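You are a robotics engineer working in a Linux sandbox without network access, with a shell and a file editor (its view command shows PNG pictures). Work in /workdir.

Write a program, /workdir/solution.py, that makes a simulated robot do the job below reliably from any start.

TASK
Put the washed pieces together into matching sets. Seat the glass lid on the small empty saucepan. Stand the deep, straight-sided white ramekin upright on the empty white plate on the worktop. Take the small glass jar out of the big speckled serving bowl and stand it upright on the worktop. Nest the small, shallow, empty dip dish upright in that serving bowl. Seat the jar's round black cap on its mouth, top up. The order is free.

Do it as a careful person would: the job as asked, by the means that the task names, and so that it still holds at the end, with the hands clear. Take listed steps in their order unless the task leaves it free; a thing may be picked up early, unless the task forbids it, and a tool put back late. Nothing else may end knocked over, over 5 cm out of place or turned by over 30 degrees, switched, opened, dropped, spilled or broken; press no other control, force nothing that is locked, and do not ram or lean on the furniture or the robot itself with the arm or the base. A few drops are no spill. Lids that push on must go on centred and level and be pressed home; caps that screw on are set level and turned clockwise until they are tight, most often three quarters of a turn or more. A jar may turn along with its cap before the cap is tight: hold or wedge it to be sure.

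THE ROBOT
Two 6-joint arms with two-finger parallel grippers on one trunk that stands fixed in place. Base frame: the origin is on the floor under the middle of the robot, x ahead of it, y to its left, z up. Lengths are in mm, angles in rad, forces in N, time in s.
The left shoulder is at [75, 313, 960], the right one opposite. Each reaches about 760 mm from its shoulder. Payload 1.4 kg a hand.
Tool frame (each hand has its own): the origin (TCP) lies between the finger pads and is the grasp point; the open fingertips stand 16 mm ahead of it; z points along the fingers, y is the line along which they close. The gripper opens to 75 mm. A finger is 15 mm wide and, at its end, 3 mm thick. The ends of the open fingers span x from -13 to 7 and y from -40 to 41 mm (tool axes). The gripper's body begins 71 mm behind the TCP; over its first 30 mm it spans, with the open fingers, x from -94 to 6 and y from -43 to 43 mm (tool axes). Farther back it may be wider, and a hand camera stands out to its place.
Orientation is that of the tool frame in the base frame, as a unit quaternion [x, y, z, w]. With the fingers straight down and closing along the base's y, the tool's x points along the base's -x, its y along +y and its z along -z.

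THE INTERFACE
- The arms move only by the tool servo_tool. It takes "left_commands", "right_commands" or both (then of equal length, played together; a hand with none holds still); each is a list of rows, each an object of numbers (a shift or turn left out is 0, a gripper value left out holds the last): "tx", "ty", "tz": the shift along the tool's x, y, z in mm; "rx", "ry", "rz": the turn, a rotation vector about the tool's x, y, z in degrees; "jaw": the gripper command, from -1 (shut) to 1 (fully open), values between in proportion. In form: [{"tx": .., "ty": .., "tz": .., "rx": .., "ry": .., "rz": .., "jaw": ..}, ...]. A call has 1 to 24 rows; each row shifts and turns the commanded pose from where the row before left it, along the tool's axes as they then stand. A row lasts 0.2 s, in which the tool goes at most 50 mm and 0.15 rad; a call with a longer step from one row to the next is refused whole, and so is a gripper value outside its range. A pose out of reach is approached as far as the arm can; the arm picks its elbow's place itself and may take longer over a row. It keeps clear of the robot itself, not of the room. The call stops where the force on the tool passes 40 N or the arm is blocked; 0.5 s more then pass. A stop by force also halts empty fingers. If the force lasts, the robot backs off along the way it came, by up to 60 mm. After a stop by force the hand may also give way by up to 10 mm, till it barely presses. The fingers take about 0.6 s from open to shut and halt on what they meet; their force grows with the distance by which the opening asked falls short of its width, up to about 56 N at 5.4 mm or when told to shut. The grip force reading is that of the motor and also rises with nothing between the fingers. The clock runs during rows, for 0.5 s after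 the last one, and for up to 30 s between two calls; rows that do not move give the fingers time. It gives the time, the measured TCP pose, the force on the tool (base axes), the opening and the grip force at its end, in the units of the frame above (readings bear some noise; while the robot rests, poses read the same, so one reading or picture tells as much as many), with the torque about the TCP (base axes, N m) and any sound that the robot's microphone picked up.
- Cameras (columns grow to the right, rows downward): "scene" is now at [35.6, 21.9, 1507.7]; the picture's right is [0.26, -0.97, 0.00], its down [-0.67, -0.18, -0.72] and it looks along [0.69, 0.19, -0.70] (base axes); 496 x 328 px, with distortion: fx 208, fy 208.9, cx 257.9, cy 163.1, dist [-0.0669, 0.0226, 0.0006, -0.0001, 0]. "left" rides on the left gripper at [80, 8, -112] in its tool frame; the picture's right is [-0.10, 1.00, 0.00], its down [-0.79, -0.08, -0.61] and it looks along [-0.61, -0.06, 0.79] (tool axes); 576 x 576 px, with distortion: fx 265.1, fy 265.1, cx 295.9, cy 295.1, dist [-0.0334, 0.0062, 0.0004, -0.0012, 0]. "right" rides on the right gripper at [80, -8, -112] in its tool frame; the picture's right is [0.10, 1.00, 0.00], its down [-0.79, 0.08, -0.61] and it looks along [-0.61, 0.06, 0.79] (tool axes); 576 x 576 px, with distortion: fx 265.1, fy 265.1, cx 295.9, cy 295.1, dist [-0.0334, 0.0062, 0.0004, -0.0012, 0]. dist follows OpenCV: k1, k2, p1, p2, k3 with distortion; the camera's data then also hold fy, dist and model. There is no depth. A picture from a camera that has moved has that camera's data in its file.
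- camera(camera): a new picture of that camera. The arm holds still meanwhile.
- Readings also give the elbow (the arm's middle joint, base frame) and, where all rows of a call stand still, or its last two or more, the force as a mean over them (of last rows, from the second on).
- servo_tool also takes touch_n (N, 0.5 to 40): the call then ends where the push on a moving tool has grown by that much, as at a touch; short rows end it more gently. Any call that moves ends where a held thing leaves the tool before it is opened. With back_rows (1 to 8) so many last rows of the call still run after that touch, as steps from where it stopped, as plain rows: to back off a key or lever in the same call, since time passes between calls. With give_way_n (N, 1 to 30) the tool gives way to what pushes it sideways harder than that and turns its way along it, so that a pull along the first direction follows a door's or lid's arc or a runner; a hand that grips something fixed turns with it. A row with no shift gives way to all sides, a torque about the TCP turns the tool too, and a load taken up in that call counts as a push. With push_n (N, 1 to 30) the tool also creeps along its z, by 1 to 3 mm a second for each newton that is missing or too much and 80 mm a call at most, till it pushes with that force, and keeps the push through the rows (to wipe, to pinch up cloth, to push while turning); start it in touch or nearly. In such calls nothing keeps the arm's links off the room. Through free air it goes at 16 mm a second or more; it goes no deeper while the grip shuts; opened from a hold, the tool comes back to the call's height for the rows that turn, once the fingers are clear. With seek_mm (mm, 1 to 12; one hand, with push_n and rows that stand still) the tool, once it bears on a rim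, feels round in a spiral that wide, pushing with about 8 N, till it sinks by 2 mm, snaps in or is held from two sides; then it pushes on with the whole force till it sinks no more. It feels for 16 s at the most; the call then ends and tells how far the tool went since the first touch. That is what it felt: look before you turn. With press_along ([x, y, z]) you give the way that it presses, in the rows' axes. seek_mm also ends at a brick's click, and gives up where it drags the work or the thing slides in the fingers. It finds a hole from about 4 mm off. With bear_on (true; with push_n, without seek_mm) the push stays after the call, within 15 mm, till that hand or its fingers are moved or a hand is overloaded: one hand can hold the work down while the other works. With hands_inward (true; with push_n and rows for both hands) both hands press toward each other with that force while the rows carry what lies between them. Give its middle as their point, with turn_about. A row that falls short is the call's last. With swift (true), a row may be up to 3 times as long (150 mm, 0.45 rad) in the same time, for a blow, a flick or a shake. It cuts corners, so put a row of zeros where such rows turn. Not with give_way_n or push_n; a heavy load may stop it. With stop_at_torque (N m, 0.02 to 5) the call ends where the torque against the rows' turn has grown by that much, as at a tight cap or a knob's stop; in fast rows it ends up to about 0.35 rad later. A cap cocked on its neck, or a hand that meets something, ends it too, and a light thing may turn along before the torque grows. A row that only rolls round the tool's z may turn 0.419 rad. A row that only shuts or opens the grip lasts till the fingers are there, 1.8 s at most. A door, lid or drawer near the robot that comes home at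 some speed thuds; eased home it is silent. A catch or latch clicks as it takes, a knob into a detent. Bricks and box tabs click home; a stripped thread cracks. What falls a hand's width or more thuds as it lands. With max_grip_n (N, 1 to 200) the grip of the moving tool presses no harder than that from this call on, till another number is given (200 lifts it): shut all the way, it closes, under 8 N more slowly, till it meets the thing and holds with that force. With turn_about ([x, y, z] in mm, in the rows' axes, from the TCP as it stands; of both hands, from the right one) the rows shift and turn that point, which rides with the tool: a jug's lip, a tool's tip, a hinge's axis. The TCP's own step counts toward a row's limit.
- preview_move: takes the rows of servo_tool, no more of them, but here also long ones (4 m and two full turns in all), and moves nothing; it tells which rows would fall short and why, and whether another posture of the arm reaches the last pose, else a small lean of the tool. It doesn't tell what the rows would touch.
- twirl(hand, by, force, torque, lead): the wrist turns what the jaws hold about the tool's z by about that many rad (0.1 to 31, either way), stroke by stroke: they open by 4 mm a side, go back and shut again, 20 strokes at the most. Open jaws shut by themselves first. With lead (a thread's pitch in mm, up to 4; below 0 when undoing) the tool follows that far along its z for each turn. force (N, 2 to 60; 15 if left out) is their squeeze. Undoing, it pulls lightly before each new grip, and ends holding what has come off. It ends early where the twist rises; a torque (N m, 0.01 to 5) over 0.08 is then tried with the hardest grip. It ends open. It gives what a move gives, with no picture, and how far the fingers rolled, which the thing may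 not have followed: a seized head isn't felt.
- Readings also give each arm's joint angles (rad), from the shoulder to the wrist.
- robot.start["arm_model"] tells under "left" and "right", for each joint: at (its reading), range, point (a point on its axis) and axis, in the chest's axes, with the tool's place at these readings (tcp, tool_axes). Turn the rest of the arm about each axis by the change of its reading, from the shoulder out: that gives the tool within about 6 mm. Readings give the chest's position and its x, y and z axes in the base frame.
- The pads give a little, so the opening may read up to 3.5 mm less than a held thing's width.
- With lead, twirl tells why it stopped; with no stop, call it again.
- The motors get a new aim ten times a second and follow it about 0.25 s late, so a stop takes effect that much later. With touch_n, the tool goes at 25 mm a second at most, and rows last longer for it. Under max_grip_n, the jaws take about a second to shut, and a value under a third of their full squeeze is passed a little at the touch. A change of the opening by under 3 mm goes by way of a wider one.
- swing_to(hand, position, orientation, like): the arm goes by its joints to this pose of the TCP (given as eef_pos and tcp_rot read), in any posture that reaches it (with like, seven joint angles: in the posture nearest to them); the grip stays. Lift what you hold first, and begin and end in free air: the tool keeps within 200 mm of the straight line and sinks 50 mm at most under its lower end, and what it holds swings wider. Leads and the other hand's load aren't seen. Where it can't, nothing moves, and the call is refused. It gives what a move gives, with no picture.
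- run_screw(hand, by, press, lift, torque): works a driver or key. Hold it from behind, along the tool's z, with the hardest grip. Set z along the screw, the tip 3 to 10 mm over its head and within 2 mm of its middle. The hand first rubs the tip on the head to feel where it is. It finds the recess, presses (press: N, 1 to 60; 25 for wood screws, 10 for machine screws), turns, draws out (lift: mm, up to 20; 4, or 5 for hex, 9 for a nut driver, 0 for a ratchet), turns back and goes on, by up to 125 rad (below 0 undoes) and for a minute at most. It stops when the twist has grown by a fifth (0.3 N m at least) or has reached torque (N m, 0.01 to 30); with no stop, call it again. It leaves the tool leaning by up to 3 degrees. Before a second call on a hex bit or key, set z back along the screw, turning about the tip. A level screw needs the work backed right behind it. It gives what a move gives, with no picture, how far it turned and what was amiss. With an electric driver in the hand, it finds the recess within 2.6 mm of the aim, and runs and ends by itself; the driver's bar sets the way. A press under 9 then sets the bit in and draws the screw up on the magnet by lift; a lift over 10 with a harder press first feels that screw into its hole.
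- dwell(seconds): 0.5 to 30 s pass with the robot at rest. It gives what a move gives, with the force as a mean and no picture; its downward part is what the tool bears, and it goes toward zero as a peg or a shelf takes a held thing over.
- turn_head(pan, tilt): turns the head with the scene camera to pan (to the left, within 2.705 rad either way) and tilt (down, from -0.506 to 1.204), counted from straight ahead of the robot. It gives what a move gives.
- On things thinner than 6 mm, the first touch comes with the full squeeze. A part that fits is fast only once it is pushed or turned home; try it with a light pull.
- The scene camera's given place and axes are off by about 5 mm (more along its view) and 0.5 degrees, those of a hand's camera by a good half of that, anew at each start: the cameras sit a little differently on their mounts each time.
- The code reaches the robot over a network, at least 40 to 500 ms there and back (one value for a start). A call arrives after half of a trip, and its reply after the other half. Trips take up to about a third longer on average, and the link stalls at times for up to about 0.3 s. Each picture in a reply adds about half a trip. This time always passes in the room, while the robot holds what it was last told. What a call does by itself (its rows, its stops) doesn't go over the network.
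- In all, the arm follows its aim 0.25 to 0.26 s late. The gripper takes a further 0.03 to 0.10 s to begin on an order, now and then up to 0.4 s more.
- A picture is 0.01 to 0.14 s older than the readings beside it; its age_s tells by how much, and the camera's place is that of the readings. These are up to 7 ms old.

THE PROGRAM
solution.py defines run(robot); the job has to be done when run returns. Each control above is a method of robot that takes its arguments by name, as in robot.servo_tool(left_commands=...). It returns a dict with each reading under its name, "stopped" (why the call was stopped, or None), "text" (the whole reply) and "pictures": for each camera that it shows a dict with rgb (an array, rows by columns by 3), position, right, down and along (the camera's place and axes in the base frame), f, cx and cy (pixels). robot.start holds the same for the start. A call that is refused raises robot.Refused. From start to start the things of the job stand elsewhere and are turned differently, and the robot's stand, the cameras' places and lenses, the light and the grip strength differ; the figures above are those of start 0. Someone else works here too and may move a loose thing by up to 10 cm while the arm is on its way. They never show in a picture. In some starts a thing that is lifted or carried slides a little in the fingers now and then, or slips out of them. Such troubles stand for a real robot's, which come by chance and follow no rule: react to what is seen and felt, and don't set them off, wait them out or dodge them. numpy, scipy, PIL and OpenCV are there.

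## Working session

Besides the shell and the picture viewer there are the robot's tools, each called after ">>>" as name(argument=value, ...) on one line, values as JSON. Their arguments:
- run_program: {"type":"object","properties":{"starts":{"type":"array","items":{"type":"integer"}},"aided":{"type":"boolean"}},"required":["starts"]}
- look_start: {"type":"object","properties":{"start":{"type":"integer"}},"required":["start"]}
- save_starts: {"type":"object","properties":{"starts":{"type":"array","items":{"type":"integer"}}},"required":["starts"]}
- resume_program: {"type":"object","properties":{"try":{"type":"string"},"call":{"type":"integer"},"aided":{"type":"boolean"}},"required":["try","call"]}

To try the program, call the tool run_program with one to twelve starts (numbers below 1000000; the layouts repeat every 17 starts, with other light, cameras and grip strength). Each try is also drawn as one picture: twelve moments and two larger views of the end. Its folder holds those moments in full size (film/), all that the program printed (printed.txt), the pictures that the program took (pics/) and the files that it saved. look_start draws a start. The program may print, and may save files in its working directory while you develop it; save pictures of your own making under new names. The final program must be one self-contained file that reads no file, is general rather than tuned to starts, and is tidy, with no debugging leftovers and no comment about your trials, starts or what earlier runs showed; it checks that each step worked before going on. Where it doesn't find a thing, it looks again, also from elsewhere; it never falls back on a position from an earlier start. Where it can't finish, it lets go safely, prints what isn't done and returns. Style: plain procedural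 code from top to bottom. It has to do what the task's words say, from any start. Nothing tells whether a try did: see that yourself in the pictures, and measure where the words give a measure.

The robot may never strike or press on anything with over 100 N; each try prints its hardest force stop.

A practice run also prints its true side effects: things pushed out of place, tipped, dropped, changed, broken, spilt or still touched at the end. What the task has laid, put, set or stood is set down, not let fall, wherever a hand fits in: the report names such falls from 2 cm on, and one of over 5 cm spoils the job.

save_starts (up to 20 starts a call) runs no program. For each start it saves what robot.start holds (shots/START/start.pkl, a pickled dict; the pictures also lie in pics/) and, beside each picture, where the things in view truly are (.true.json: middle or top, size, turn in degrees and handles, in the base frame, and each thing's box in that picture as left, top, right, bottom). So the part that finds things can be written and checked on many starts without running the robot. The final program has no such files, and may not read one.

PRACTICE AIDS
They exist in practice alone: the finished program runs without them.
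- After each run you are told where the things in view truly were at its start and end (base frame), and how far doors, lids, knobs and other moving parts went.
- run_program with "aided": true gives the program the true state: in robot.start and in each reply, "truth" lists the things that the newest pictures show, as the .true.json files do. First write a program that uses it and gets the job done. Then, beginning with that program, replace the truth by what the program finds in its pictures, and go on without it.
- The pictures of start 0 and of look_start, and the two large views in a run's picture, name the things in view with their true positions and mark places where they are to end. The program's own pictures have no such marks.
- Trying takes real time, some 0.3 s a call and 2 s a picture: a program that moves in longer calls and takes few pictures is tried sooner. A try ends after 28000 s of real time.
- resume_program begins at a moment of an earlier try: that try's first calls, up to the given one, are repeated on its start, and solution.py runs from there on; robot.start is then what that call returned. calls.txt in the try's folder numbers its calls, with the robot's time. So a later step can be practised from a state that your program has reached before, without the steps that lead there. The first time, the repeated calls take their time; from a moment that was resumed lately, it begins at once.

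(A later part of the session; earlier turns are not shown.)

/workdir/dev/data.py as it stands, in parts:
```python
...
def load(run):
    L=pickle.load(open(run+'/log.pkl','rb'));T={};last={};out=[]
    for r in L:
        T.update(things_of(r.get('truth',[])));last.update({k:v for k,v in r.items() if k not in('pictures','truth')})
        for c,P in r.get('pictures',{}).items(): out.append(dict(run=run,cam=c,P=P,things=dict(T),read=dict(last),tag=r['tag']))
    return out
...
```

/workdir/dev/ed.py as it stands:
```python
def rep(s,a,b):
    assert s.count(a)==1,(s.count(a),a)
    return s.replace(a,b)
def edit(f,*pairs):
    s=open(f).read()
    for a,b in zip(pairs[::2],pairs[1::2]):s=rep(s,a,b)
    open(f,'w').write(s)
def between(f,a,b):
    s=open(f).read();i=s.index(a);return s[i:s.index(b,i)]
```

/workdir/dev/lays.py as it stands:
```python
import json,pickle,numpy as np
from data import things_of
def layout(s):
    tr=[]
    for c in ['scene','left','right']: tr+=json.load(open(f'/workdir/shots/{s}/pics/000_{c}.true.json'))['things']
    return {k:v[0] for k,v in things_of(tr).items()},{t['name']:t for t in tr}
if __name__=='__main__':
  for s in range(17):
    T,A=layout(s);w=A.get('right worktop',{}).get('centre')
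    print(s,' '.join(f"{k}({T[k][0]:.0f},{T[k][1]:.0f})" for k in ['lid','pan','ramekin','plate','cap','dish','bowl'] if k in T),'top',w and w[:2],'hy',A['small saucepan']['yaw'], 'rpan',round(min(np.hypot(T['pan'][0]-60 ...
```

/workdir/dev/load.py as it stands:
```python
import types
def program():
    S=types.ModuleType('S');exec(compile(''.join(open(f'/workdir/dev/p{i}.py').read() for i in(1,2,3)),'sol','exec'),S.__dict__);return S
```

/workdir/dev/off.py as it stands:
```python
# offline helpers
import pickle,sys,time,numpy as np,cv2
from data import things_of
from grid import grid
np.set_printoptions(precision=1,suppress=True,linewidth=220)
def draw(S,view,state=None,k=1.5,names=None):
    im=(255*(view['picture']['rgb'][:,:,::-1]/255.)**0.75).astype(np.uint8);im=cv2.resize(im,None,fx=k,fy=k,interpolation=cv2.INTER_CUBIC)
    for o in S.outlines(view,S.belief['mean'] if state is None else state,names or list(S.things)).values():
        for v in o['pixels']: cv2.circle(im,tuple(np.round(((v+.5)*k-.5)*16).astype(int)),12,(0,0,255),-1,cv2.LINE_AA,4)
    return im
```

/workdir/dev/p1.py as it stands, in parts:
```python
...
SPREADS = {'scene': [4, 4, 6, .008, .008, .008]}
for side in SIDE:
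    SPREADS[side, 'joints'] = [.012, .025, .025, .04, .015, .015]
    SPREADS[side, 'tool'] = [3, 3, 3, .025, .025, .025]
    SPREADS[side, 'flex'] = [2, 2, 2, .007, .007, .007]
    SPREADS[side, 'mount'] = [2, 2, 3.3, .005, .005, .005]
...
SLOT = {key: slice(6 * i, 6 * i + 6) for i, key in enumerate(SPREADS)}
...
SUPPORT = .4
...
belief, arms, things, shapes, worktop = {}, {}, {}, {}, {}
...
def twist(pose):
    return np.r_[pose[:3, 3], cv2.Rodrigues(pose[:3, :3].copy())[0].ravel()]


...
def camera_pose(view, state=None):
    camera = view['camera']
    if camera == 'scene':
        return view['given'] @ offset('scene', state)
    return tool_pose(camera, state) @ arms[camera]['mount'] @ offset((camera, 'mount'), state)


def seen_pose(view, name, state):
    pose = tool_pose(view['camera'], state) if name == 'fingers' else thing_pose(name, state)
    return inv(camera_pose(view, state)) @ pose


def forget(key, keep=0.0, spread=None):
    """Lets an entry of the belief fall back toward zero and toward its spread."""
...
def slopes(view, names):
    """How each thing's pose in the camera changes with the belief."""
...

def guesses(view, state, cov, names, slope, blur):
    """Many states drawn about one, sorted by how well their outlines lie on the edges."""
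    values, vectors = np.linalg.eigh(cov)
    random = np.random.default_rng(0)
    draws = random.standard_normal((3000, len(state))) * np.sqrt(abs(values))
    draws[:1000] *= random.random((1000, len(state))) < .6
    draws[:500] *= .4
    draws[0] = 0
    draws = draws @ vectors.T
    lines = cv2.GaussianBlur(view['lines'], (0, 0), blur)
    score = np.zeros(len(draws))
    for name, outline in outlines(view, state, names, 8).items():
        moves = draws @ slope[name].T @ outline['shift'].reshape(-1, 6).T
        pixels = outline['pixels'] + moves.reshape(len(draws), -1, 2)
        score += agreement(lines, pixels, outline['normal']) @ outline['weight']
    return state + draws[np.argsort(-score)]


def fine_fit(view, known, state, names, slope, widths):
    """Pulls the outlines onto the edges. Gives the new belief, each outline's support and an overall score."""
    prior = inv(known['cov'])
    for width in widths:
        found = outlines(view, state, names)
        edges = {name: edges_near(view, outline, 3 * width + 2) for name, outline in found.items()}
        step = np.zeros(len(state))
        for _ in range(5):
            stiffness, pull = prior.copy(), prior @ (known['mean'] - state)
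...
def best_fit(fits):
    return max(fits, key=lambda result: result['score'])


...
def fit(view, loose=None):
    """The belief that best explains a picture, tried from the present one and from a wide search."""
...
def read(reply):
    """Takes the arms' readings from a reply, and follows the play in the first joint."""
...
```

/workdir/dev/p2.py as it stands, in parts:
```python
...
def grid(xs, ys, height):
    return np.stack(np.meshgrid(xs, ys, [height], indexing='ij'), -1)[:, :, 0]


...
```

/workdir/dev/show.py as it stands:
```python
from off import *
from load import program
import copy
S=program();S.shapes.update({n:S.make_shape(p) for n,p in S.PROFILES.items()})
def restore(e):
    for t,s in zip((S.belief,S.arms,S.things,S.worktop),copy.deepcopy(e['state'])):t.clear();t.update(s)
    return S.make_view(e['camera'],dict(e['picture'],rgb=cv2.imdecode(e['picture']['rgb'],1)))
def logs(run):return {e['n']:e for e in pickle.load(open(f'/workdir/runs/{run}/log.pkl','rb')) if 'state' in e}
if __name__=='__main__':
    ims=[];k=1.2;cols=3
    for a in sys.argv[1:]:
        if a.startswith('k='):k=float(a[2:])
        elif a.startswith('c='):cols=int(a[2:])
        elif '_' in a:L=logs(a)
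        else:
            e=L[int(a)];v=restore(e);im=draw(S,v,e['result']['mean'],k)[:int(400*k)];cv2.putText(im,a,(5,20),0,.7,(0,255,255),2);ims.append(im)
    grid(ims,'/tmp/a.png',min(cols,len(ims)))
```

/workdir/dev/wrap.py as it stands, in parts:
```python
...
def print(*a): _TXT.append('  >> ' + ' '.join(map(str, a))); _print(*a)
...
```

View /tmp/a.png

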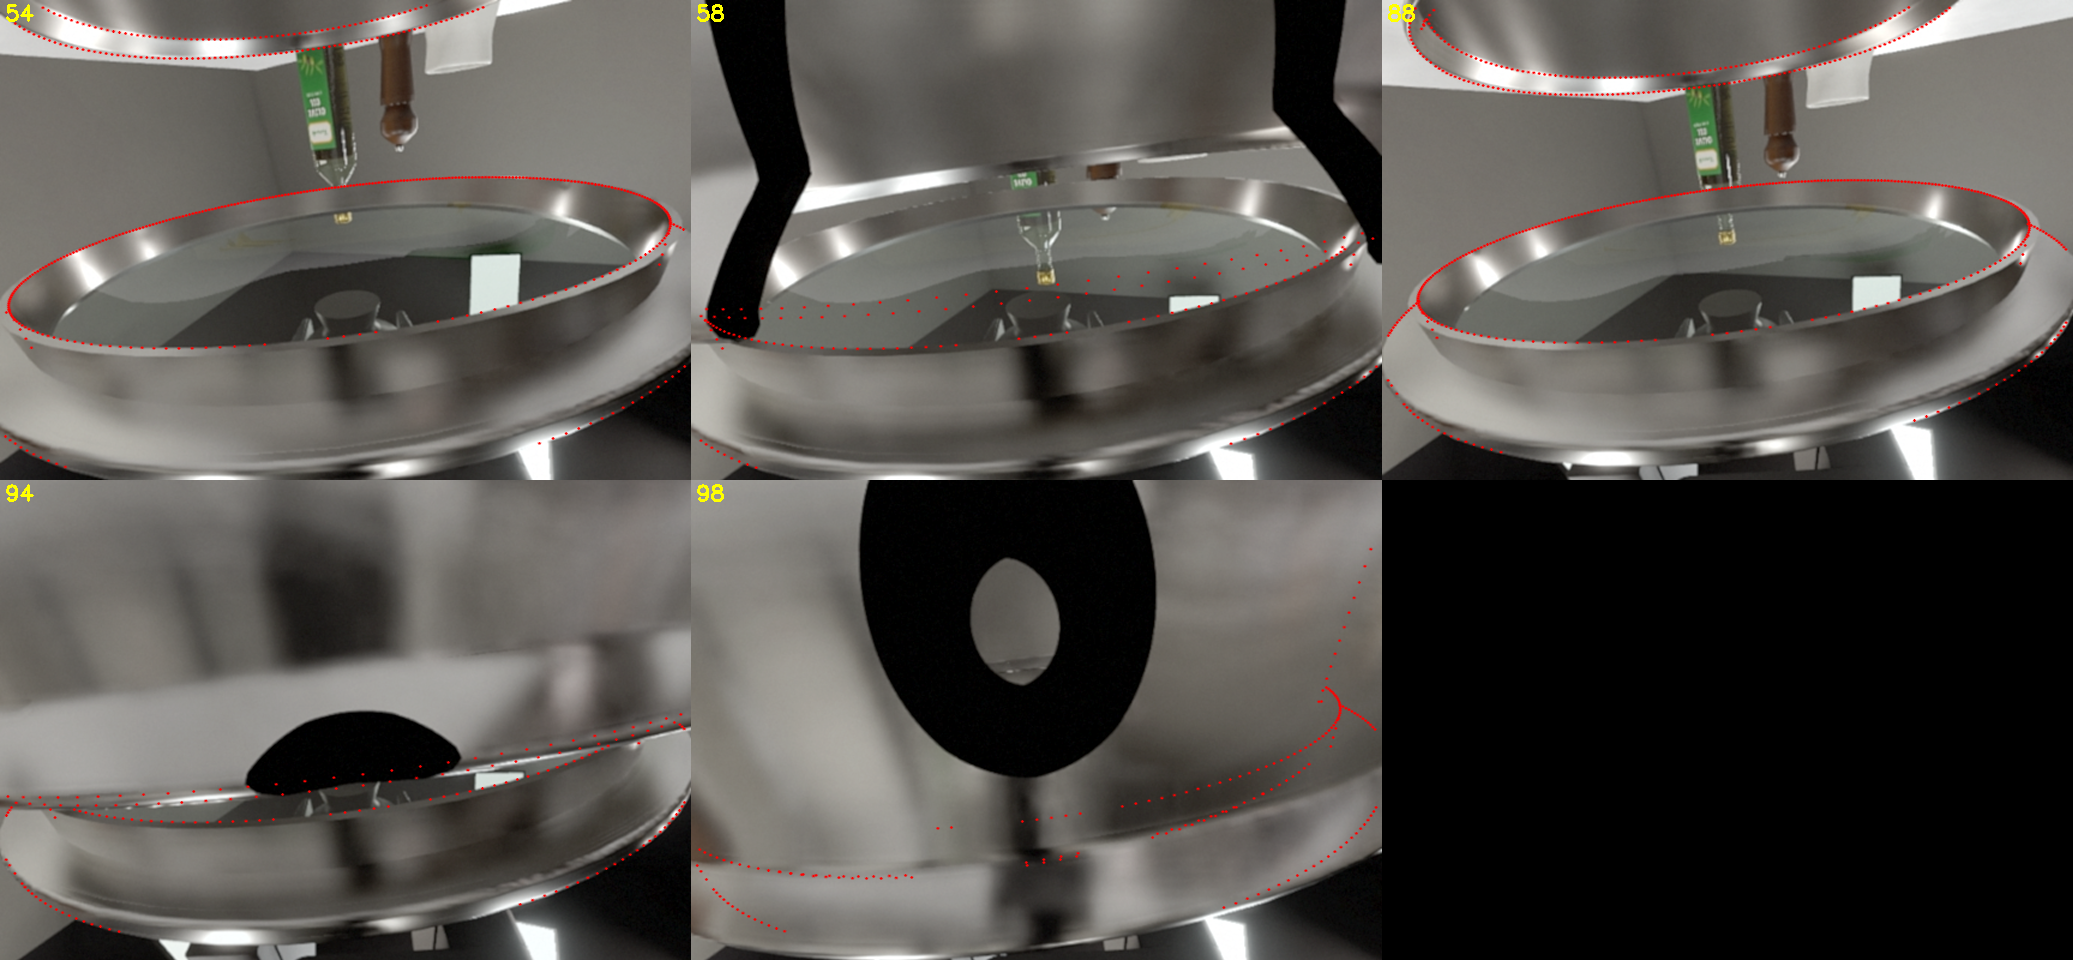

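```bash
cd /workdir/dev; export OMP_NUM_THREADS=1; cat t5.py; cat data.py; python - <<'E'
import json,glob
from data import *
import numpy as np
for s in range(17):
    f=glob.glob(f'/workdir/shots/{s}/pics/*scene.true.json')
    T=json.load(open(f[0]));T=T if isinstance(T,list) else T.get('things',T)
    for t in T:
        if t['name']=='small saucepan':
            a=np.radians(t['yaw']);c=np.array(t['centre'][:2])-83*np.array([np.cos(a),np.sin(a)]);print(s,c.round(),t['yaw'],t['size'],t.get('handles'))
E
```

```text
from off import *
from load import program
from lays import layout
S=program()
for s in map(int,sys.argv[1:]):
    d=pickle.load(open(f'../shots/{s}/start.pkl','rb'));S.begin(d);T=layout(s)[0]
    S.worktop.update(front=T['bowl'][0]-630+355,right=T['bowl'][1]+125-245)
    for k,p in T.items():S.set_standing(k,p,'bowl' if k=='jar' else None)
    line=f'{s}:';t0=time.time()
    for name in('lid','ramekin','jar','dish','cap'):
        try:
            h,g=S.choose_grasp(name);spots,seat=S.goal_spots(name)
            b=S.hand_balls(h,S.PINCHES[name][3],name,np.linalg.inv(g))
            c,tool=S.slanted_pose(h,name,g,spots,seat,S.SLANTS[name]);P=tool@np.linalg.inv(g);spot=P[:3,3]
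            g1=S.clearance(S.frame(S.place_of(name))@g,S.hand_balls(h,S.PINCHES[name][3]),S.obstacles(),(name,'worktop'))
            g2=S.clearance(tool,b,S.obstacles(name),(seat,))
            line+=f" {name[:3]} {h[0]} t{np.degrees(np.arccos(-g[2,2]/np.hypot(g[2,2],g[2,0]))):.0f} s{np.degrees(np.arccos(min(1,P[2,2]))):.0f} L{S.joints_for(h,tool)[1]:.0f} g{g1:.0f}/{g2:.0f} c{c:.0f}"+(f' @{spot[1]:.0f}' if name=='jar' else '')+' |'
            S.set_standing(name,spot,None if name=='jar' else seat)
        except S.Setback as e:line+=f' {name} FAIL |'
    print(line,[round(float(S.screwing_cost(h,S.place_of('jar'))),1) for h in S.SIDE],f'{time.time()-t0:.0f}s',flush=True)
import pickle,glob,numpy as np
from vis0 import *
NAMES={'small saucepan lid':'lid','small saucepan':'pan','ramekin':'ramekin','side plate':'plate','green pesto jar':'jar','dip dish':'dish','serving bowl':'bowl','lid':'cap'}
def things_of(tr):
    o={}
    for t in tr:
        if t['name'] in NAMES:
            c=np.array(t['centre'],float);c[2]=t['foot_top_z'][0]
            if t['name']=='small saucepan':
                a=np.radians(t['yaw']);c[:2]-=83*np.array([np.cos(a),np.sin(a)])
            o[NAMES[t['name']]]=(c,np.eye(3))
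    return o
def load(run):
    L=pickle.load(open(run+'/log.pkl','rb'));T={};last={};out=[]
    for r in L:
        T.update(things_of(r.get('truth',[])));last.update({k:v for k,v in r.items() if k not in('pictures','truth')})
        for c,P in r.get('pictures',{}).items(): out.append(dict(run=run,cam=c,P=P,things=dict(T),read=dict(last),tag=r['tag']))
    return out
def handmask(hand,opening):
    def f(P):
        m=np.ones(P['rgb'].shape[:2],np.uint8)
        Rc=np.array([[.1 if hand=='right' else -.1,1,0],[-.79,.08 if hand=='right' else -.08,-.61],[-.61,.06 if hand=='right' else -.06,.79]]).T;Rc=Rot.from_matrix(Rc).as_matrix()
        tc=np.array([80,-8 if hand=='right' else 8,-112.])
        for s in(-1,1):
            pts=np.array([(x,s*(opening/2+y),z) for x,y,z in[(4,-3,19),(4,6,19),(-10,-3,19),(-10,6,19),(9,-3,-65),(9,24,-65),(-80,-3,-65),(-80,24,-65),(9,19,-25)]])
            cv2.fillConvexPoly(m,cv2.convexHull(np.round(project(P,Rc,tc,pts)).astype(np.int32)),0)
        m[375:,60:520]=0
        return m
    return f
0 [686. 329.] 90.0 [344.0, 178.0, 97.0] [[686.0, 521.0, 985.0]]
1 [677. 199.] 91.0 [344.0, 178.0, 97.0] [[675.0, 391.0, 985.0]]
2 [724. 322.] 99.0 [344.0, 178.0, 97.0] [[694.0, 512.0, 985.0]]
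3 [685.  55.] 94.0 [344.0, 178.0, 97.0] [[672.0, 247.0, 985.0]]
4 [697. 206.] 88.0 [344.0, 178.0, 97.0] [[705.0, 398.0, 985.0]]
5 [625. 192.] 90.0 [344.0, 178.0, 97.0] [[625.0, 384.0, 985.0]]
6 [694. 280.] 76.0 [344.0, 178.0, 97.0] [[740.0, 467.0, 985.0]]
7 [675. 192.] 90.0 [344.0, 178.0, 97.0] [[675.0, 384.0, 985.0]]
8 [684. 172.] 82.0 [344.0, 178.0, 97.0] [[711.0, 363.0, 985.0]]
9 [625. 192.] 90.0 [344.0, 178.0, 97.0] [[625.0, 384.0, 985.0]]
10 [730.  28.] 90.0 [344.0, 178.0, 97.0] [[731.0, 220.0, 985.0]]
11 [675. 142.] 90.0 [344.0, 178.0, 97.0] [[675.0, 334.0, 985.0]]
12 [675. 142.] 90.0 [344.0, 178.0, 97.0] [[675.0, 334.0, 985.0]]
13 [675. 192.] 90.0 [344.0, 178.0, 97.0] [[675.0, 384.0, 985.0]]
14 [695. 178.] 90.0 [344.0, 178.0, 97.0] [[694.0, 370.0, 985.0]]
15 [675. 242.] 90.0 [344.0, 178.0, 97.0] [[675.0, 434.0, 985.0]]
16 [675. 242.] 90.0 [344.0, 178.0, 97.0] [[675.0, 434.0, 985.0]]
```

```bash
cd /workdir/dev; export OMP_NUM_THREADS=1; cat > /tmp/t.py <<'E'
from show import *
L=logs('017_start10');ims=[]
for n in (8,41):
    e=L[n];v=restore(e)
    ims+= [draw(S,v,None,1.1)[:440],draw(S,v,e['result']['mean'],1.1)[:440]]
    print(n,e['fits'],e['result']['support'])
grid(ims,'/tmp/a.png',2)
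sd=np.sqrt(np.diag(L[8]['state'][0]['cov']))
for n in (8,41,50,88,135):
    m=L[n]['result']['mean'];print(n,[(k,(m[S.SLOT[k]]/np.array(S.SPREADS[k])).round(1).tolist()) for k in ['scene',('left','joints'),('left','tool')]])
E
PYTHONPATH=. python /tmp/t.py
```

```text
Traceback (most recent call last):
  File "/tmp/t.py", line 1, in <module>
    from show import *
  File "/workdir/dev/show.py", line 1, in <module>
    from off import *
  File "/workdir/dev/off.py", line 2, in <module>
    import pickle,sys,time,numpy as np,cv2
ModuleNotFoundError: No module named 'cv2'
```

View /tmp/a.png

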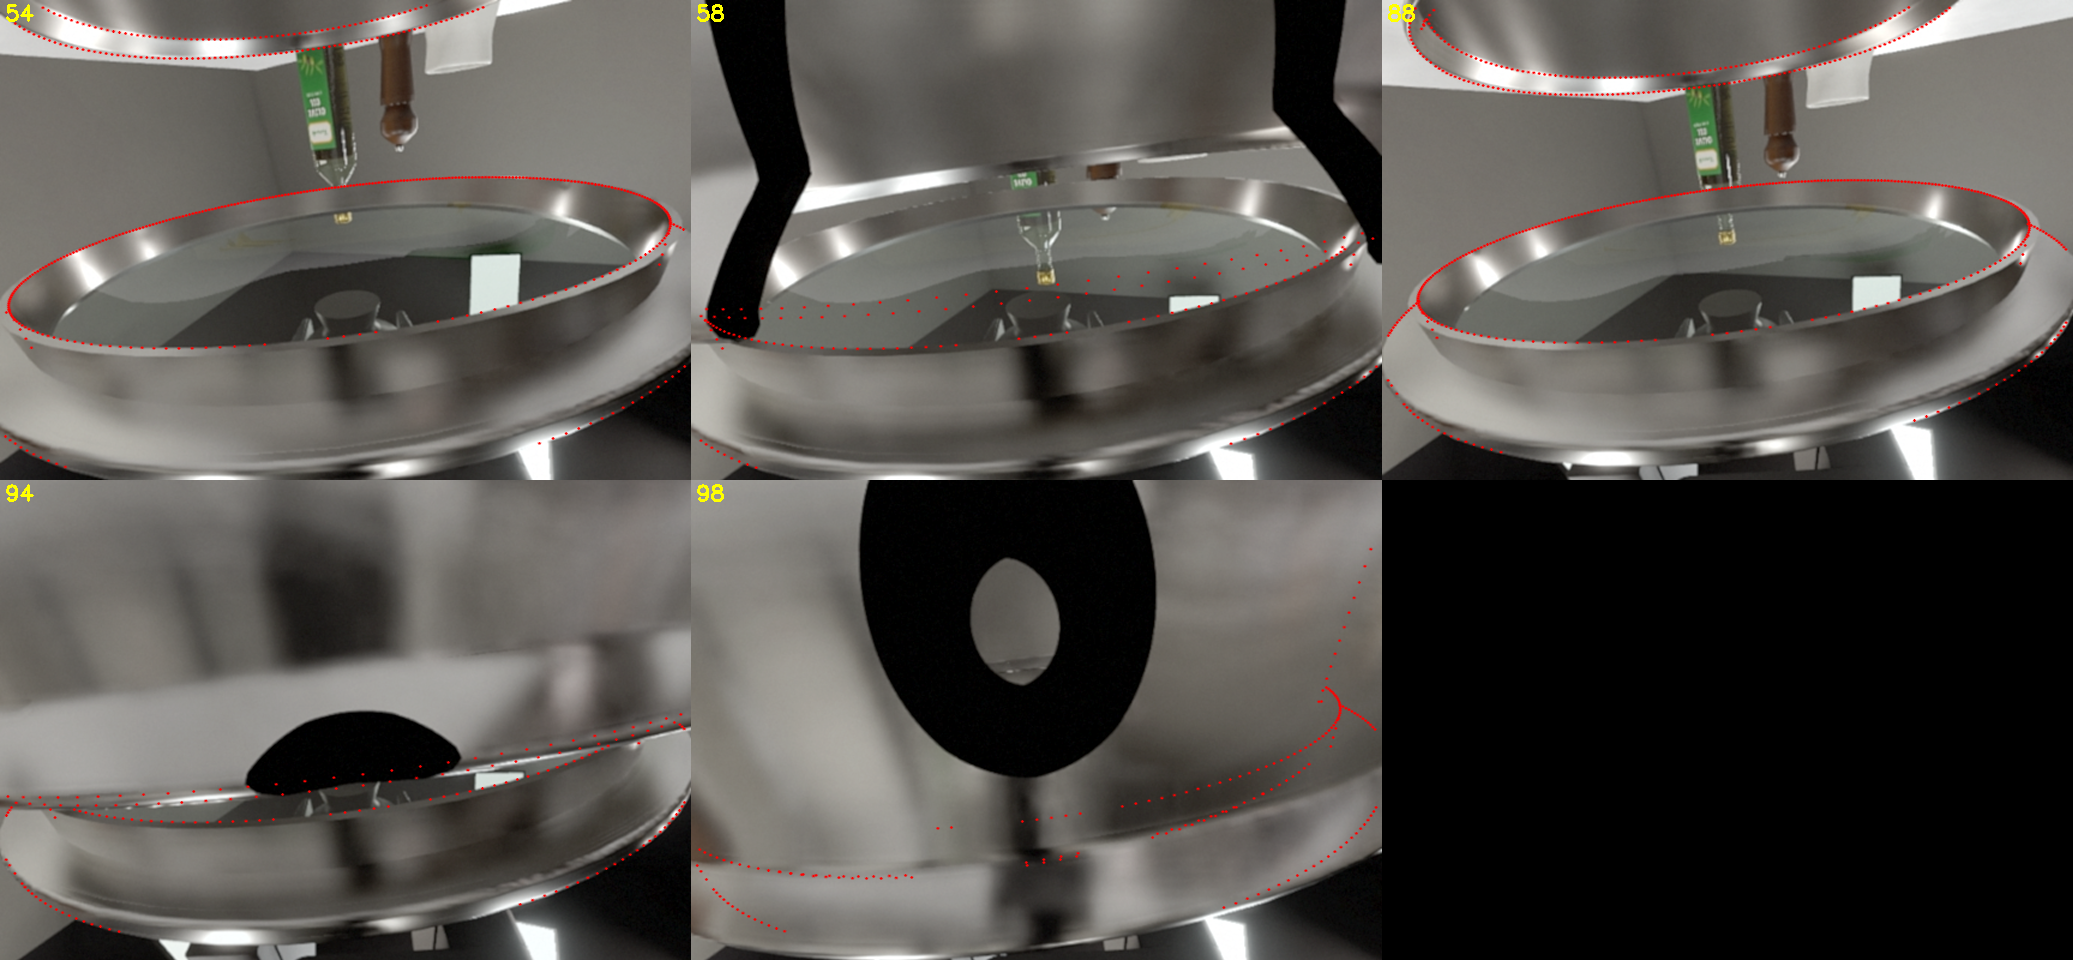

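```bash
cd /workdir/dev; export OMP_NUM_THREADS=1; python - < /tmp/t.py
```

```text
8 [np.float64(166.24288067794652), np.float64(160.81268161318854)] {'bowl': (np.float64(0.11921474376003754), np.float64(97.5584372556662)), 'plate': (np.float64(0.34061240240282536), np.float64(98.0802536832457)), 'pan': (np.float64(0.510889878095786), np.float64(128.9553093950846)), 'lid': (np.float64(0.4971577673439735), np.float64(283.20876083126205)), 'jar': (np.float64(0.06939178272714137), np.float64(21.488804958492636)), 'cap': (np.float64(0.11859930904664699), np.float64(28.363706500331247)), 'ramekin': (np.float64(0.28238268012137613), np.float64(103.55087171632212))}
41 [np.float64(391.4589497019546), np.float64(391.52678244294674)] {'bowl': (np.float64(0.6134335767542571), np.float64(98.63594145352896)), 'plate': (np.float64(0.6917343615825994), np.float64(92.58108530065608)), 'pan': (np.float64(0.6369854537746018), np.float64(113.92887110501124)), 'jar': (np.float64(0.5320612702715223), np.float64(21.786384846932947)), 'cap': (np.float64(0.7836870339070472), np.float64(28.293375574522127)), 'ramekin': (np.float64(0.6711862674004505), np.float64(93.85715193237009)), 'lid': (np.float64(0.6977115252392504), np.float64(315.9921889972002))}
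8 [('scene', [0.4, -0.1, 1.0, -0.3, -0.1, -0.0]), (('left', 'joints'), [-0.8, 0.6, -0.2, -0.4, -0.1, 1.2]), (('left', 'tool'), [-0.2, -0.1, 0.2, 0.3, -0.1, 2.1])]
41 [('scene', [1.2, -0.1, 1.2, -0.4, -0.5, -0.1]), (('left', 'joints'), [-1.8, 1.9, -0.8, -0.1, 0.9, 1.7]), (('left', 'tool'), [-0.6, -0.1, -1.8, -0.3, -0.1, 2.9])]
50 [('scene', [1.1, -0.2, 1.3, -0.4, -0.4, 0.2]), (('left', 'joints'), [-1.3, 2.0, -0.9, -0.0, 0.8, 1.8]), (('left', 'tool'), [-0.7, -0.4, -1.9, -0.1, -0.1, 3.2])]
88 [('scene', [1.2, 0.1, 0.9, -0.4, -0.6, 0.2]), (('left', 'joints'), [-0.9, 1.3, -0.4, -0.2, 0.8, 2.0]), (('left', 'tool'), [-0.3, -0.9, -1.5, -0.2, 0.4, 3.7])]
135 [('scene', [1.1, 0.5, 1.1, -0.3, -0.7, 0.5]), (('left', 'joints'), [-1.2, 1.2, -0.3, -0.1, 0.9, 2.0]), (('left', 'tool'), [-0.5, -0.5, -1.4, -0.1, 0.3, 3.6])]
```

View /tmp/a.png

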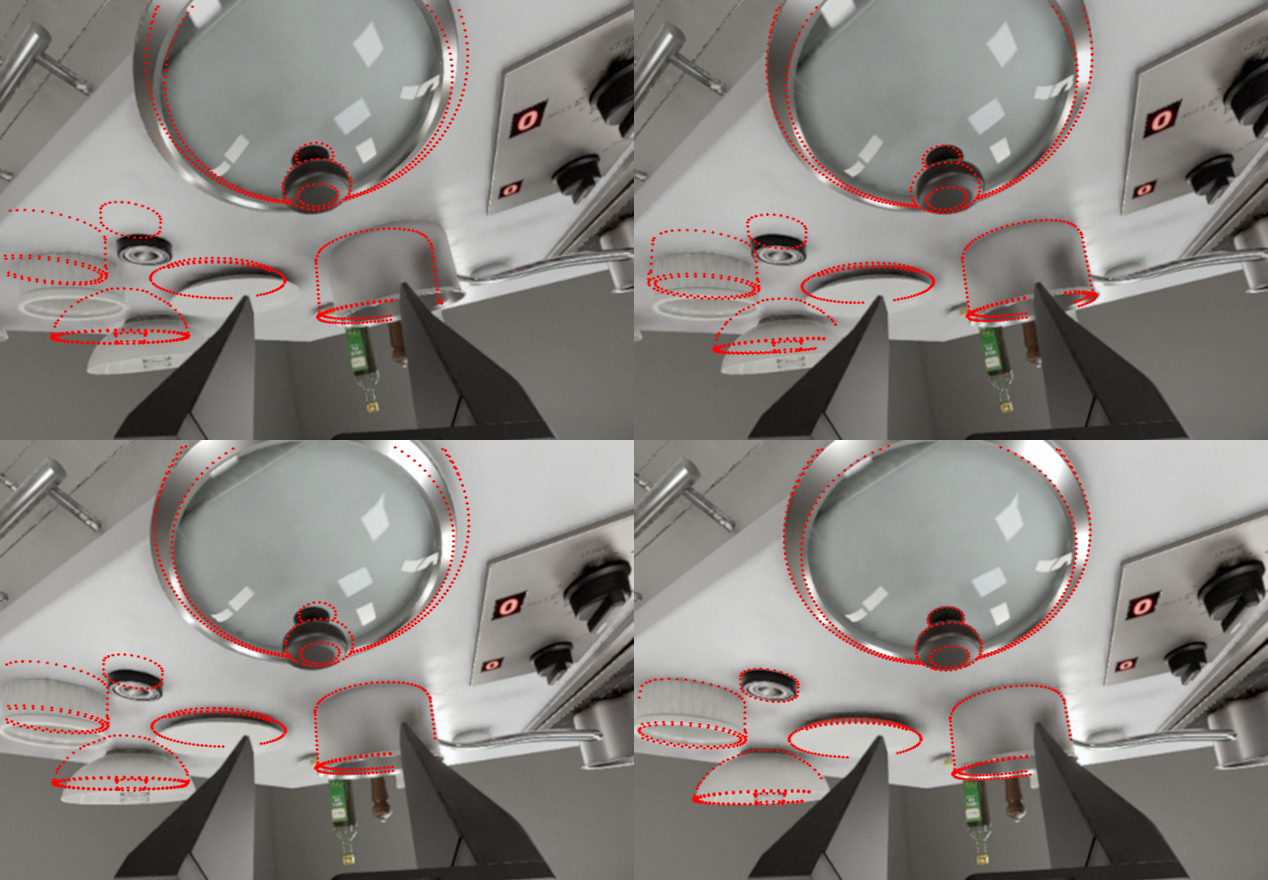

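```bash
cd /workdir/dev; export OMP_NUM_THREADS=1; cat t12.py; python - <<'E'
from show import *
import glob,os
np.set_printoptions(precision=3,suppress=True,linewidth=220)
seen={}
for d in sorted(glob.glob('/workdir/runs/01[3-7]_start*')):
    run=os.path.basename(d)
    try:L=logs(run)
    except Exception as x: continue
    es=[e for e in L.values() if 'result' in e]
    if not es: continue
    e=es[-1];m=e['result']['mean']
    if len(m)!=6*len(S.SPREADS): continue
    for h in S.SIDE:
        if sum(x['camera']==h for x in es)>5: seen[run.split('_')[1],h]=np.r_[m[S.SLOT[h,'joints']],m[S.SLOT[h,'tool']]]
for k,v in seen.items():print(k,v)
A=np.array(list(seen.values()));print(A.mean(0),np.sqrt((A**2).mean(0)),sep='\n')
E
```

```text
# recovery of a perturbed prior: python t12.py held|stand|arm part
from show import *
import collections,os
mode,part=sys.argv[1],int(sys.argv[2])
for a in sys.argv[3:]:exec(open(a).read(),S.__dict__)
rng=np.random.default_rng(part);res=collections.defaultdict(list);t0=time.time();cnt=0
for run in (['016_start10','015_start8'],['016_start0','016_start6'])[part]:
    for n,e in logs(run).items():
        w=e['wanted'];r0=e['result']
        if not w or e['camera']=='scene' or min(r0['support'].get(k,(0,0))[0] for k in w)<.58:continue
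        name=w[0] if mode!='stand' else w[-1]
        if bool(e['state'][2][name]['hand'])!=(mode=='held'):continue
        if mode!='held' and n%2:continue
        v=restore(e);S.belief['mean']=r0['mean'].copy();S.belief['cov']=r0['cov'].copy()
        ref=S.fine_fit(v,S.belief,r0['mean'],list(S.things),S.slopes(v,list(S.things)),(1.5,.9));P0=S.seen_pose(v,name,ref['mean']);h=e['camera']
        for k in range(2):
            S.belief['mean']=ref['mean'].copy();S.belief['cov']=r0['cov'].copy();S.forget((h,'flex'),.8)
            if mode=='held':S.belief['mean'][S.SLOT[name]]+=np.array([3,.5,3,.02,.1,.02])*rng.standard_normal(6)*(.4,1)[k];S.loosen(S.SLIDE,name)
            elif mode=='stand':S.belief['mean'][S.SLOT[name]]+=S.SHIFT*rng.standard_normal(6)*(.6,1.3)[k];S.loosen(S.SHIFT,name)
            else:
                for p in('joints','tool'):
                    sp=np.array(S.SPREADS[h,p])*(.4,1)[k];S.belief['mean'][S.SLOT[h,p]]+=sp*rng.standard_normal(6);S.loosen(sp,(h,p))
            r=S.fit(v,name if mode!='arm' else None);d=np.linalg.inv(P0)@S.seen_pose(v,name,r['mean']);cnt+=1
            ok=np.linalg.norm(d[:3,3])<3 and d[2,2]>np.cos(.04)
            if not ok:
                g=S.fine_fit(v,S.belief,ref['mean'],list(S.things),S.slopes(v,list(S.things)),(1.5,.9));d2=np.linalg.inv(P0)@S.seen_pose(v,name,g['mean'])
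                good=np.linalg.norm(d2[:3,3])<3 and d2[2,2]>np.cos(.04)
                why='weak' if not good else 'search' if g['score']>r['score']+1 else 'score'
                if os.environ.get('V'):print(run[-2:],n,name,why,f"{r['score']-g['score']:.0f} {np.linalg.norm(d[:3,3]):.1f}mm {np.degrees(np.arccos(min(1,d[2,2]))):.1f}d",np.round(r['support'].get(name,(0,0)),2),np.round(g['support'][name],2))
            res[name].append('ok' if ok else why)
print(mode,part,' | '.join(k+' '+' '.join(f'{c}{w[:2]}' for w,c in sorted(collections.Counter(v).items())) for k,v in res.items()),f'{(time.time()-t0)/cnt:.1f}s')
('start8', 'left') [ 0.01   0.013 -0.011  0.016 -0.013 -0.005 -0.88   3.378 -1.264 -0.007 -0.012 -0.024]
('start8', 'right') [ 0.006  0.004  0.001 -0.026  0.014 -0.004 -0.08  -0.574 -1.431 -0.002 -0.002 -0.009]
('start0', 'left') [-0.009  0.007 -0.02  -0.022 -0.017 -0.005  4.291  2.013 -4.881  0.004 -0.021 -0.017]
('start0', 'right') [ 0.001  0.002 -0.004 -0.011 -0.016 -0.013  0.441 -0.514 -1.207  0.009 -0.001 -0.033]
('start10', 'left') [-0.015  0.028 -0.011  0.006  0.014  0.035 -2.838  0.183 -3.648  0.004  0.005  0.097]
('start10', 'right') [-0.015  0.031 -0.03   0.07  -0.007 -0.007  0.062 -1.638  0.076 -0.005  0.003 -0.013]
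('start6', 'left') [-0.01   0.021 -0.019  0.008  0.03   0.002 -1.375  2.038  2.391 -0.014  0.013 -0.002]
('start6', 'right') [-0.003  0.004 -0.005 -0.021  0.01   0.002  0.579 -0.36  -1.376 -0.004 -0.008  0.007]
('start20', 'left') [ 0.009  0.004  0.001  0.018 -0.005  0.002  2.018 -1.32  -0.852  0.004  0.001  0.01 ]
('start20', 'right') [ 0.01   0.011 -0.006  0.025 -0.016 -0.007  0.643 -0.119  1.022  0.007  0.009 -0.017]
('start31', 'left') [ 0.003  0.027 -0.021  0.066  0.015  0.005 -1.749  2.653  1.636 -0.    -0.007  0.008]
('start31', 'right') [-0.004  0.009  0.004  0.026  0.005  0.013 -0.023  2.502 -2.667 -0.006  0.     0.032]
[-0.001  0.013 -0.01   0.013  0.001  0.002  0.091  0.687 -1.017 -0.001 -0.002  0.003]
[0.009 0.017 0.014 0.033 0.015 0.012 1.761 1.782 2.262 0.007 0.009 0.033]
```

```bash
cd /workdir/dev; export OMP_NUM_THREADS=1; python - <<'E'
from ed import *
edit('p1.py', "[.012, .025, .025, .04, .015, .015]", "[.012, .022, .022, .04, .018, .035]",
"[3, 3, 3, .025, .025, .025]", "[3, 3, 3, .018, .018, .035]", "[2, 2, 2, .007, .007, .007]", "[2.5, 2.5, 2.5, .008, .008, .008]")
E
cat > t13.py <<'E'
# first looks under large arm errors: python t13.py part [patch files]
from show import *
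import glob,os
part=int(sys.argv[1])
for a in sys.argv[2:]:exec(open(a).read(),S.__dict__)
rng=np.random.default_rng(part);ok=[];t0=time.time();cases=[]
for run in ['015_start8','016_start0','016_start6','017_start0','017_start10','017_start20','017_start31'][part::2]:
    L=logs(run)
    for h in S.SIDE:
        es=[e for e in L.values() if e['camera']==h]
        e=es[0];v=restore(e);last=es[-1]['result']['mean']
        for p in('joints','tool','flex'):S.forget((h,p))
        mean0=S.belief['mean'].copy();cov0=S.belief['cov'].copy();st=mean0.copy()
        for p in('joints','tool'):st[S.SLOT[h,p]]=last[S.SLOT[h,p]]
        S.belief['mean']=st;ref=S.fit(v);name=e['wanted'][0];P0=S.seen_pose(v,name,ref['mean']);line=f"{run} {h} {name} ref {ref['score']:.0f}:"
        for k in range(8):
            m=mean0.copy()
            for p in('joints','tool'):m[S.SLOT[h,p]]=ref['mean'][S.SLOT[h,p]]+np.array(S.SPREADS[h,p])*rng.standard_normal(6)*(1,1.5)[k%2]
            S.belief['mean'],S.belief['cov']=m,cov0.copy();S.arms[h]['known']=False
            d0=S.twist(np.linalg.inv(S.camera_pose(v,ref['mean']))@S.camera_pose(v))
            r=S.fit(v);d=S.twist(np.linalg.inv(S.camera_pose(v,ref['mean']))@S.camera_pose(v,r['mean']));good=np.linalg.norm(d[3:])<.017 and np.linalg.norm((np.linalg.inv(P0)@S.seen_pose(v,name,r['mean']))[:3,3])<2
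            ok.append(good)
            if not good:line+=f" [{np.linalg.norm(d0[:3]):.0f}mm {np.degrees(np.linalg.norm(d0[3:])):.0f}d {r['score']:.0f}]"
        print(line,flush=True)
print(sum(ok),len(ok),f'{(time.time()-t0)/len(ok):.1f}s')
E
(python t13.py 0 > /tmp/o0 &  python t13.py 1 > /tmp/o1; wait); cat /tmp/o0 /tmp/o1
```

```text
015_start8 left lid ref 357:
015_start8 right ramekin ref 362: [19mm 8d 313] [44mm 12d 253]
016_start6 left lid ref 338: [23mm 8d 249] [31mm 4d 248]
016_start6 right jar ref 256: [15mm 6d 221] [43mm 11d 127]
017_start10 left lid ref 387: [11mm 3d 296] [37mm 4d 288] [12mm 7d 300] [16mm 8d 245] [13mm 4d 297] [24mm 15d 278]
017_start10 right ramekin ref 328: [25mm 5d 291] [27mm 6d 281]
017_start31 left lid ref 462: [25mm 4d 349] [18mm 7d 300] [12mm 3d 351] [24mm 5d 340]
017_start31 right ramekin ref 373:
46 64 0.4s
016_start0 left lid ref 326: [15mm 3d 199]Traceback (most recent call last):
  File "/workdir/dev/t13.py", line 15, in <module>
    S.belief['mean']=st;ref=S.fit(v);name=e['wanted'][0];P0=S.seen_pose(v,name,ref['mean']);line=f"{run} {h} {name} ref {ref['score']:.0f}:"
                                          ~~~~~~~~~~~^^^
IndexError: tuple index out of range
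```

```bash
cd /workdir/dev; export OMP_NUM_THREADS=1; sed -i "s/es=\[e for e in L.values() if e\['camera'\]==h\]/es=[e for e in L.values() if e['camera']==h and e['wanted']]/" t13.py
cat > /tmp/pa.py <<'E'
def fit(view, loose=None):
    names = list(things)
    slope = slopes(view, names)
    standing = [name for name in names if not things[name]['hand']]
    fits = [fine_fit(view, belief, belief['mean'], names, slope, (2.5, 1.4, .9))]
    for state in guesses(view, belief['mean'], 1.2 ** 2 * belief['cov'], standing, slope, 2.5)[:10]:
        for scale, blur in ((.45, 1.8), (.2, 1.2)):
            state = guesses(view, state, scale ** 2 * belief['cov'], standing, slope, blur)[0]
        fits.append(fine_fit(view, belief, state, names, slope, (2, 1.4, .9)))
    return best_fit(fits)
E
cat > /tmp/pb.py <<'E'
def fit(view, loose=None):
    names = list(things)
    slope = slopes(view, names)
    standing = [name for name in names if not things[name]['hand']]
    fits = [fine_fit(view, belief, belief['mean'], names, slope, (2.5, 1.4, .9))]
    for state in guesses(view, belief['mean'], 1.2 ** 2 * belief['cov'], standing, slope, 4)[:10]:
        fits.append(fine_fit(view, belief, state, names, slope, (8, 6, 4, 2.5, 1.4, .9)))
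    return best_fit(fits)
E
for p in pa pb; do (python t13.py 0 /tmp/$p.py > /tmp/o0 &  python t13.py 1 /tmp/$p.py > /tmp/o1; wait); cat /tmp/o0 /tmp/o1 | grep "\[\|s$"; done
```

```text
016_start6 left lid ref 339: [31mm 4d 253]
017_start31 left lid ref 463: [25mm 4d 360]
62 64 2.1s
016_start0 right jar ref 287: [30mm 6d 225] [32mm 8d 264]
017_start20 right ramekin ref 358: [17mm 11d 186]
45 48 2.1s
015_start8 right ramekin ref 362: [44mm 12d 205]
016_start6 left lid ref 339: [31mm 4d 249]
017_start31 left lid ref 464: [25mm 4d 361]
61 64 2.7s
016_start0 right jar ref 286: [30mm 6d 222] [23mm 1d 232]
017_start0 left lid ref 319: [13mm 8d 229]
45 48 2.6s
```

```bash
cd /workdir/dev; export OMP_NUM_THREADS=1; cat > /tmp/pc.py <<'E'
import inspect as _i
_src=open('/workdir/dev/p1.py').read()
_g=_src[_src.index('def guesses'):_src.index('def fine_fit')].replace("    random = np.random.default_rng(0)\n","")
random=np.random.default_rng(0);exec(_g)
_fit=fit
def doubt(result):
    s=result['support'];return sum(l for n,(a,l) in s.items() if a<SUPPORT)/(sum(l for a,l in s.values())+1e-9)
def fit(view, loose=None):
    result=_fit(view)
    for _ in range(20):
        if doubt(result)<.1:break
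        result=best_fit([result,_fit(view)])
    return result
E
sed -i "s/{r\['score'\]:.0f}\]\"/{r['score']:.0f} \"+' '.join(f'{a:.2f}\/{b:.0f}' for a,b in r['support'].values())+']'/" t13.py
for p in pc; do (python t13.py 0 /tmp/$p.py > /tmp/o0 &  python t13.py 1 /tmp/$p.py > /tmp/o1; wait); cat /tmp/o0 /tmp/o1 | grep "\[\|s$"; done
python - <<'E'
from show import *
import collections
h=collections.Counter()
for run in ['016_start6','017_start0','017_start10','017_start20','017_start31']:
    line=run
    for n,e in logs(run).items():
        if e['camera']=='scene' or 'result' not in e: continue
        s=e['result']['support'];d=sum(l for n,(a,l) in s.items() if a<.45)/(sum(l for a,l in s.values())+1e-9);h[min(int(d*20),6)]+=1
        if d>.1: line+=f' {n}:{d:.2f}'
    print(line)
print(sorted(h.items()))
E
```

```text
015_start8 left lid ref 357: [18mm 2d 247 0.61/86 0.55/115 0.60/165 0.44/276 0.54/23 0.13/18] [18mm 12d 276 0.65/95 0.62/104 0.58/162 0.51/302 0.42/22 0.47/25]
015_start8 right ramekin ref 362: [44mm 12d 309 0.70/148 0.60/114 0.62/47 0.49/65 0.54/41 0.73/30 0.49/223 0.78/57]
016_start6 left lid ref 338: [23mm 8d 248 0.63/74 0.59/111 0.50/162 0.51/296 0.26/13 0.38/29] [17mm 14d 221 0.47/69 0.52/122 0.57/157 0.44/287 0.61/9 0.65/24] [11mm 4d 247 0.63/72 0.61/110 0.41/161 0.52/296 0.23/12 0.82/25] [31mm 4d 251 0.63/73 0.61/109 0.48/156 0.53/296 0.38/12 0.40/32]
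016_start6 right jar ref 251: [15mm 6d 220 0.60/265 0.39/21 0.22/18 0.47/34 0.61/145 0.42/73] [25mm 4d 228 0.62/267 0.33/21 0.27/19 0.46/39 0.60/145 0.49/74]
017_start10 left lid ref 387: [37mm 4d 384 0.62/80 0.67/92 0.67/134 0.70/292 0.53/13 0.78/28 0.68/102] [12mm 7d 301 0.66/82 0.67/88 0.53/126 0.51/295 0.58/14 0.82/28 0.56/100]
017_start31 left lid ref 462: [25mm 4d 359 0.72/132 0.74/94 0.55/109 0.51/357 0.61/21 0.83/30 0.51/65 0.49/21]
017_start31 right ramekin ref 373: [21mm 2d 333 0.69/133 0.62/107 0.70/32 0.50/79 0.62/39 0.32/13 0.54/206 0.69/125] [25mm 8d 319 0.64/123 0.62/110 0.67/33 0.53/73 0.59/36 0.82/14 0.50/225 0.69/124]
50 64 0.5s
017_start0 left lid ref 319: [13mm 8d 206 0.62/59 0.48/127 0.50/166 0.41/268 0.80/21] [12mm 5d 244 0.65/61 0.58/116 0.58/163 0.51/276 0.30/23]
017_start20 left lid ref 439: [8mm 4d 351 0.69/128 0.70/96 0.66/119 0.48/323 0.61/22 0.81/30 0.53/59 0.71/22]
45 48 1.8s
016_start6 71:0.10 163:0.10 170:0.15
017_start0 22:0.13 52:0.23 91:0.24 138:0.14 146:0.35 262:0.10 268:0.19 292:0.26 662:0.34 666:0.41 670:0.52 675:0.30
017_start10 8:0.46 28:0.45 32:0.89 58:0.40 79:0.81 98:1.00 273:0.12 285:0.24 360:0.18 363:0.17 397:0.10 421:0.28
017_start20
017_start31 76:0.17 352:0.32
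[(0, 340), (1, 10), (2, 8), (3, 4), (4, 3), (5, 2), (6, 12)]
```

```bash
cd /workdir/dev; export OMP_NUM_THREADS=1; cat > /tmp/pd.py <<'E'
_src=open('/workdir/dev/p1.py').read()
_g=_src[_src.index('def guesses'):_src.index('def fine_fit')].replace("    random = np.random.default_rng(0)\n","")
random=np.random.default_rng(0);exec(_g)
def fit(view, loose=None):
    names = list(things)
    slope = slopes(view, names)
    standing = [name for name in names if not things[name]['hand']]
    best = fine_fit(view, belief, belief['mean'], names, slope, (2.5, 1.4, .9))
    for wide in (1.2, 1.2, .7, .7):
      for state in guesses(view, belief['mean'] if wide>1 else best['mean'], wide ** 2 * belief['cov'], standing, slope, 2.5)[:6]:
        for scale, blur in ((.45, 1.8), (.2, 1.2)):
            state = guesses(view, state, scale ** 2 * belief['cov'], standing, slope, blur)[0]
        best = best_fit([best, fine_fit(view, belief, state, names, slope, (2, 1.4, .9))])
    return best
E
cat > /tmp/pe.py <<'E'
_src=open('/workdir/dev/p1.py').read()
_g=_src[_src.index('def guesses'):_src.index('def fine_fit')].replace("    random = np.random.default_rng(0)\n","")
random=np.random.default_rng(0);exec(_g)
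_fit=fit
def fit(view, loose=None):
    return best_fit(_fit(view) for _ in range(14))
E
sed -i "s/ \"+' '.join(f'{a:.2f}\/{b:.0f}' for a,b in r\['support'\].values())+'\]'/]\"/" t13.py
for p in pd pe; do (python t13.py 0 /tmp/$p.py > /tmp/o0 &  python t13.py 1 /tmp/$p.py > /tmp/o1; wait); cat /tmp/o0 /tmp/o1 | grep "\[\|s$"; done
```

```text
64 64 4.8s
48 48 4.4s
Still running in the background as job /tmp/bash_jobs.1000/a812c01b87b4 (pid 5265).
```

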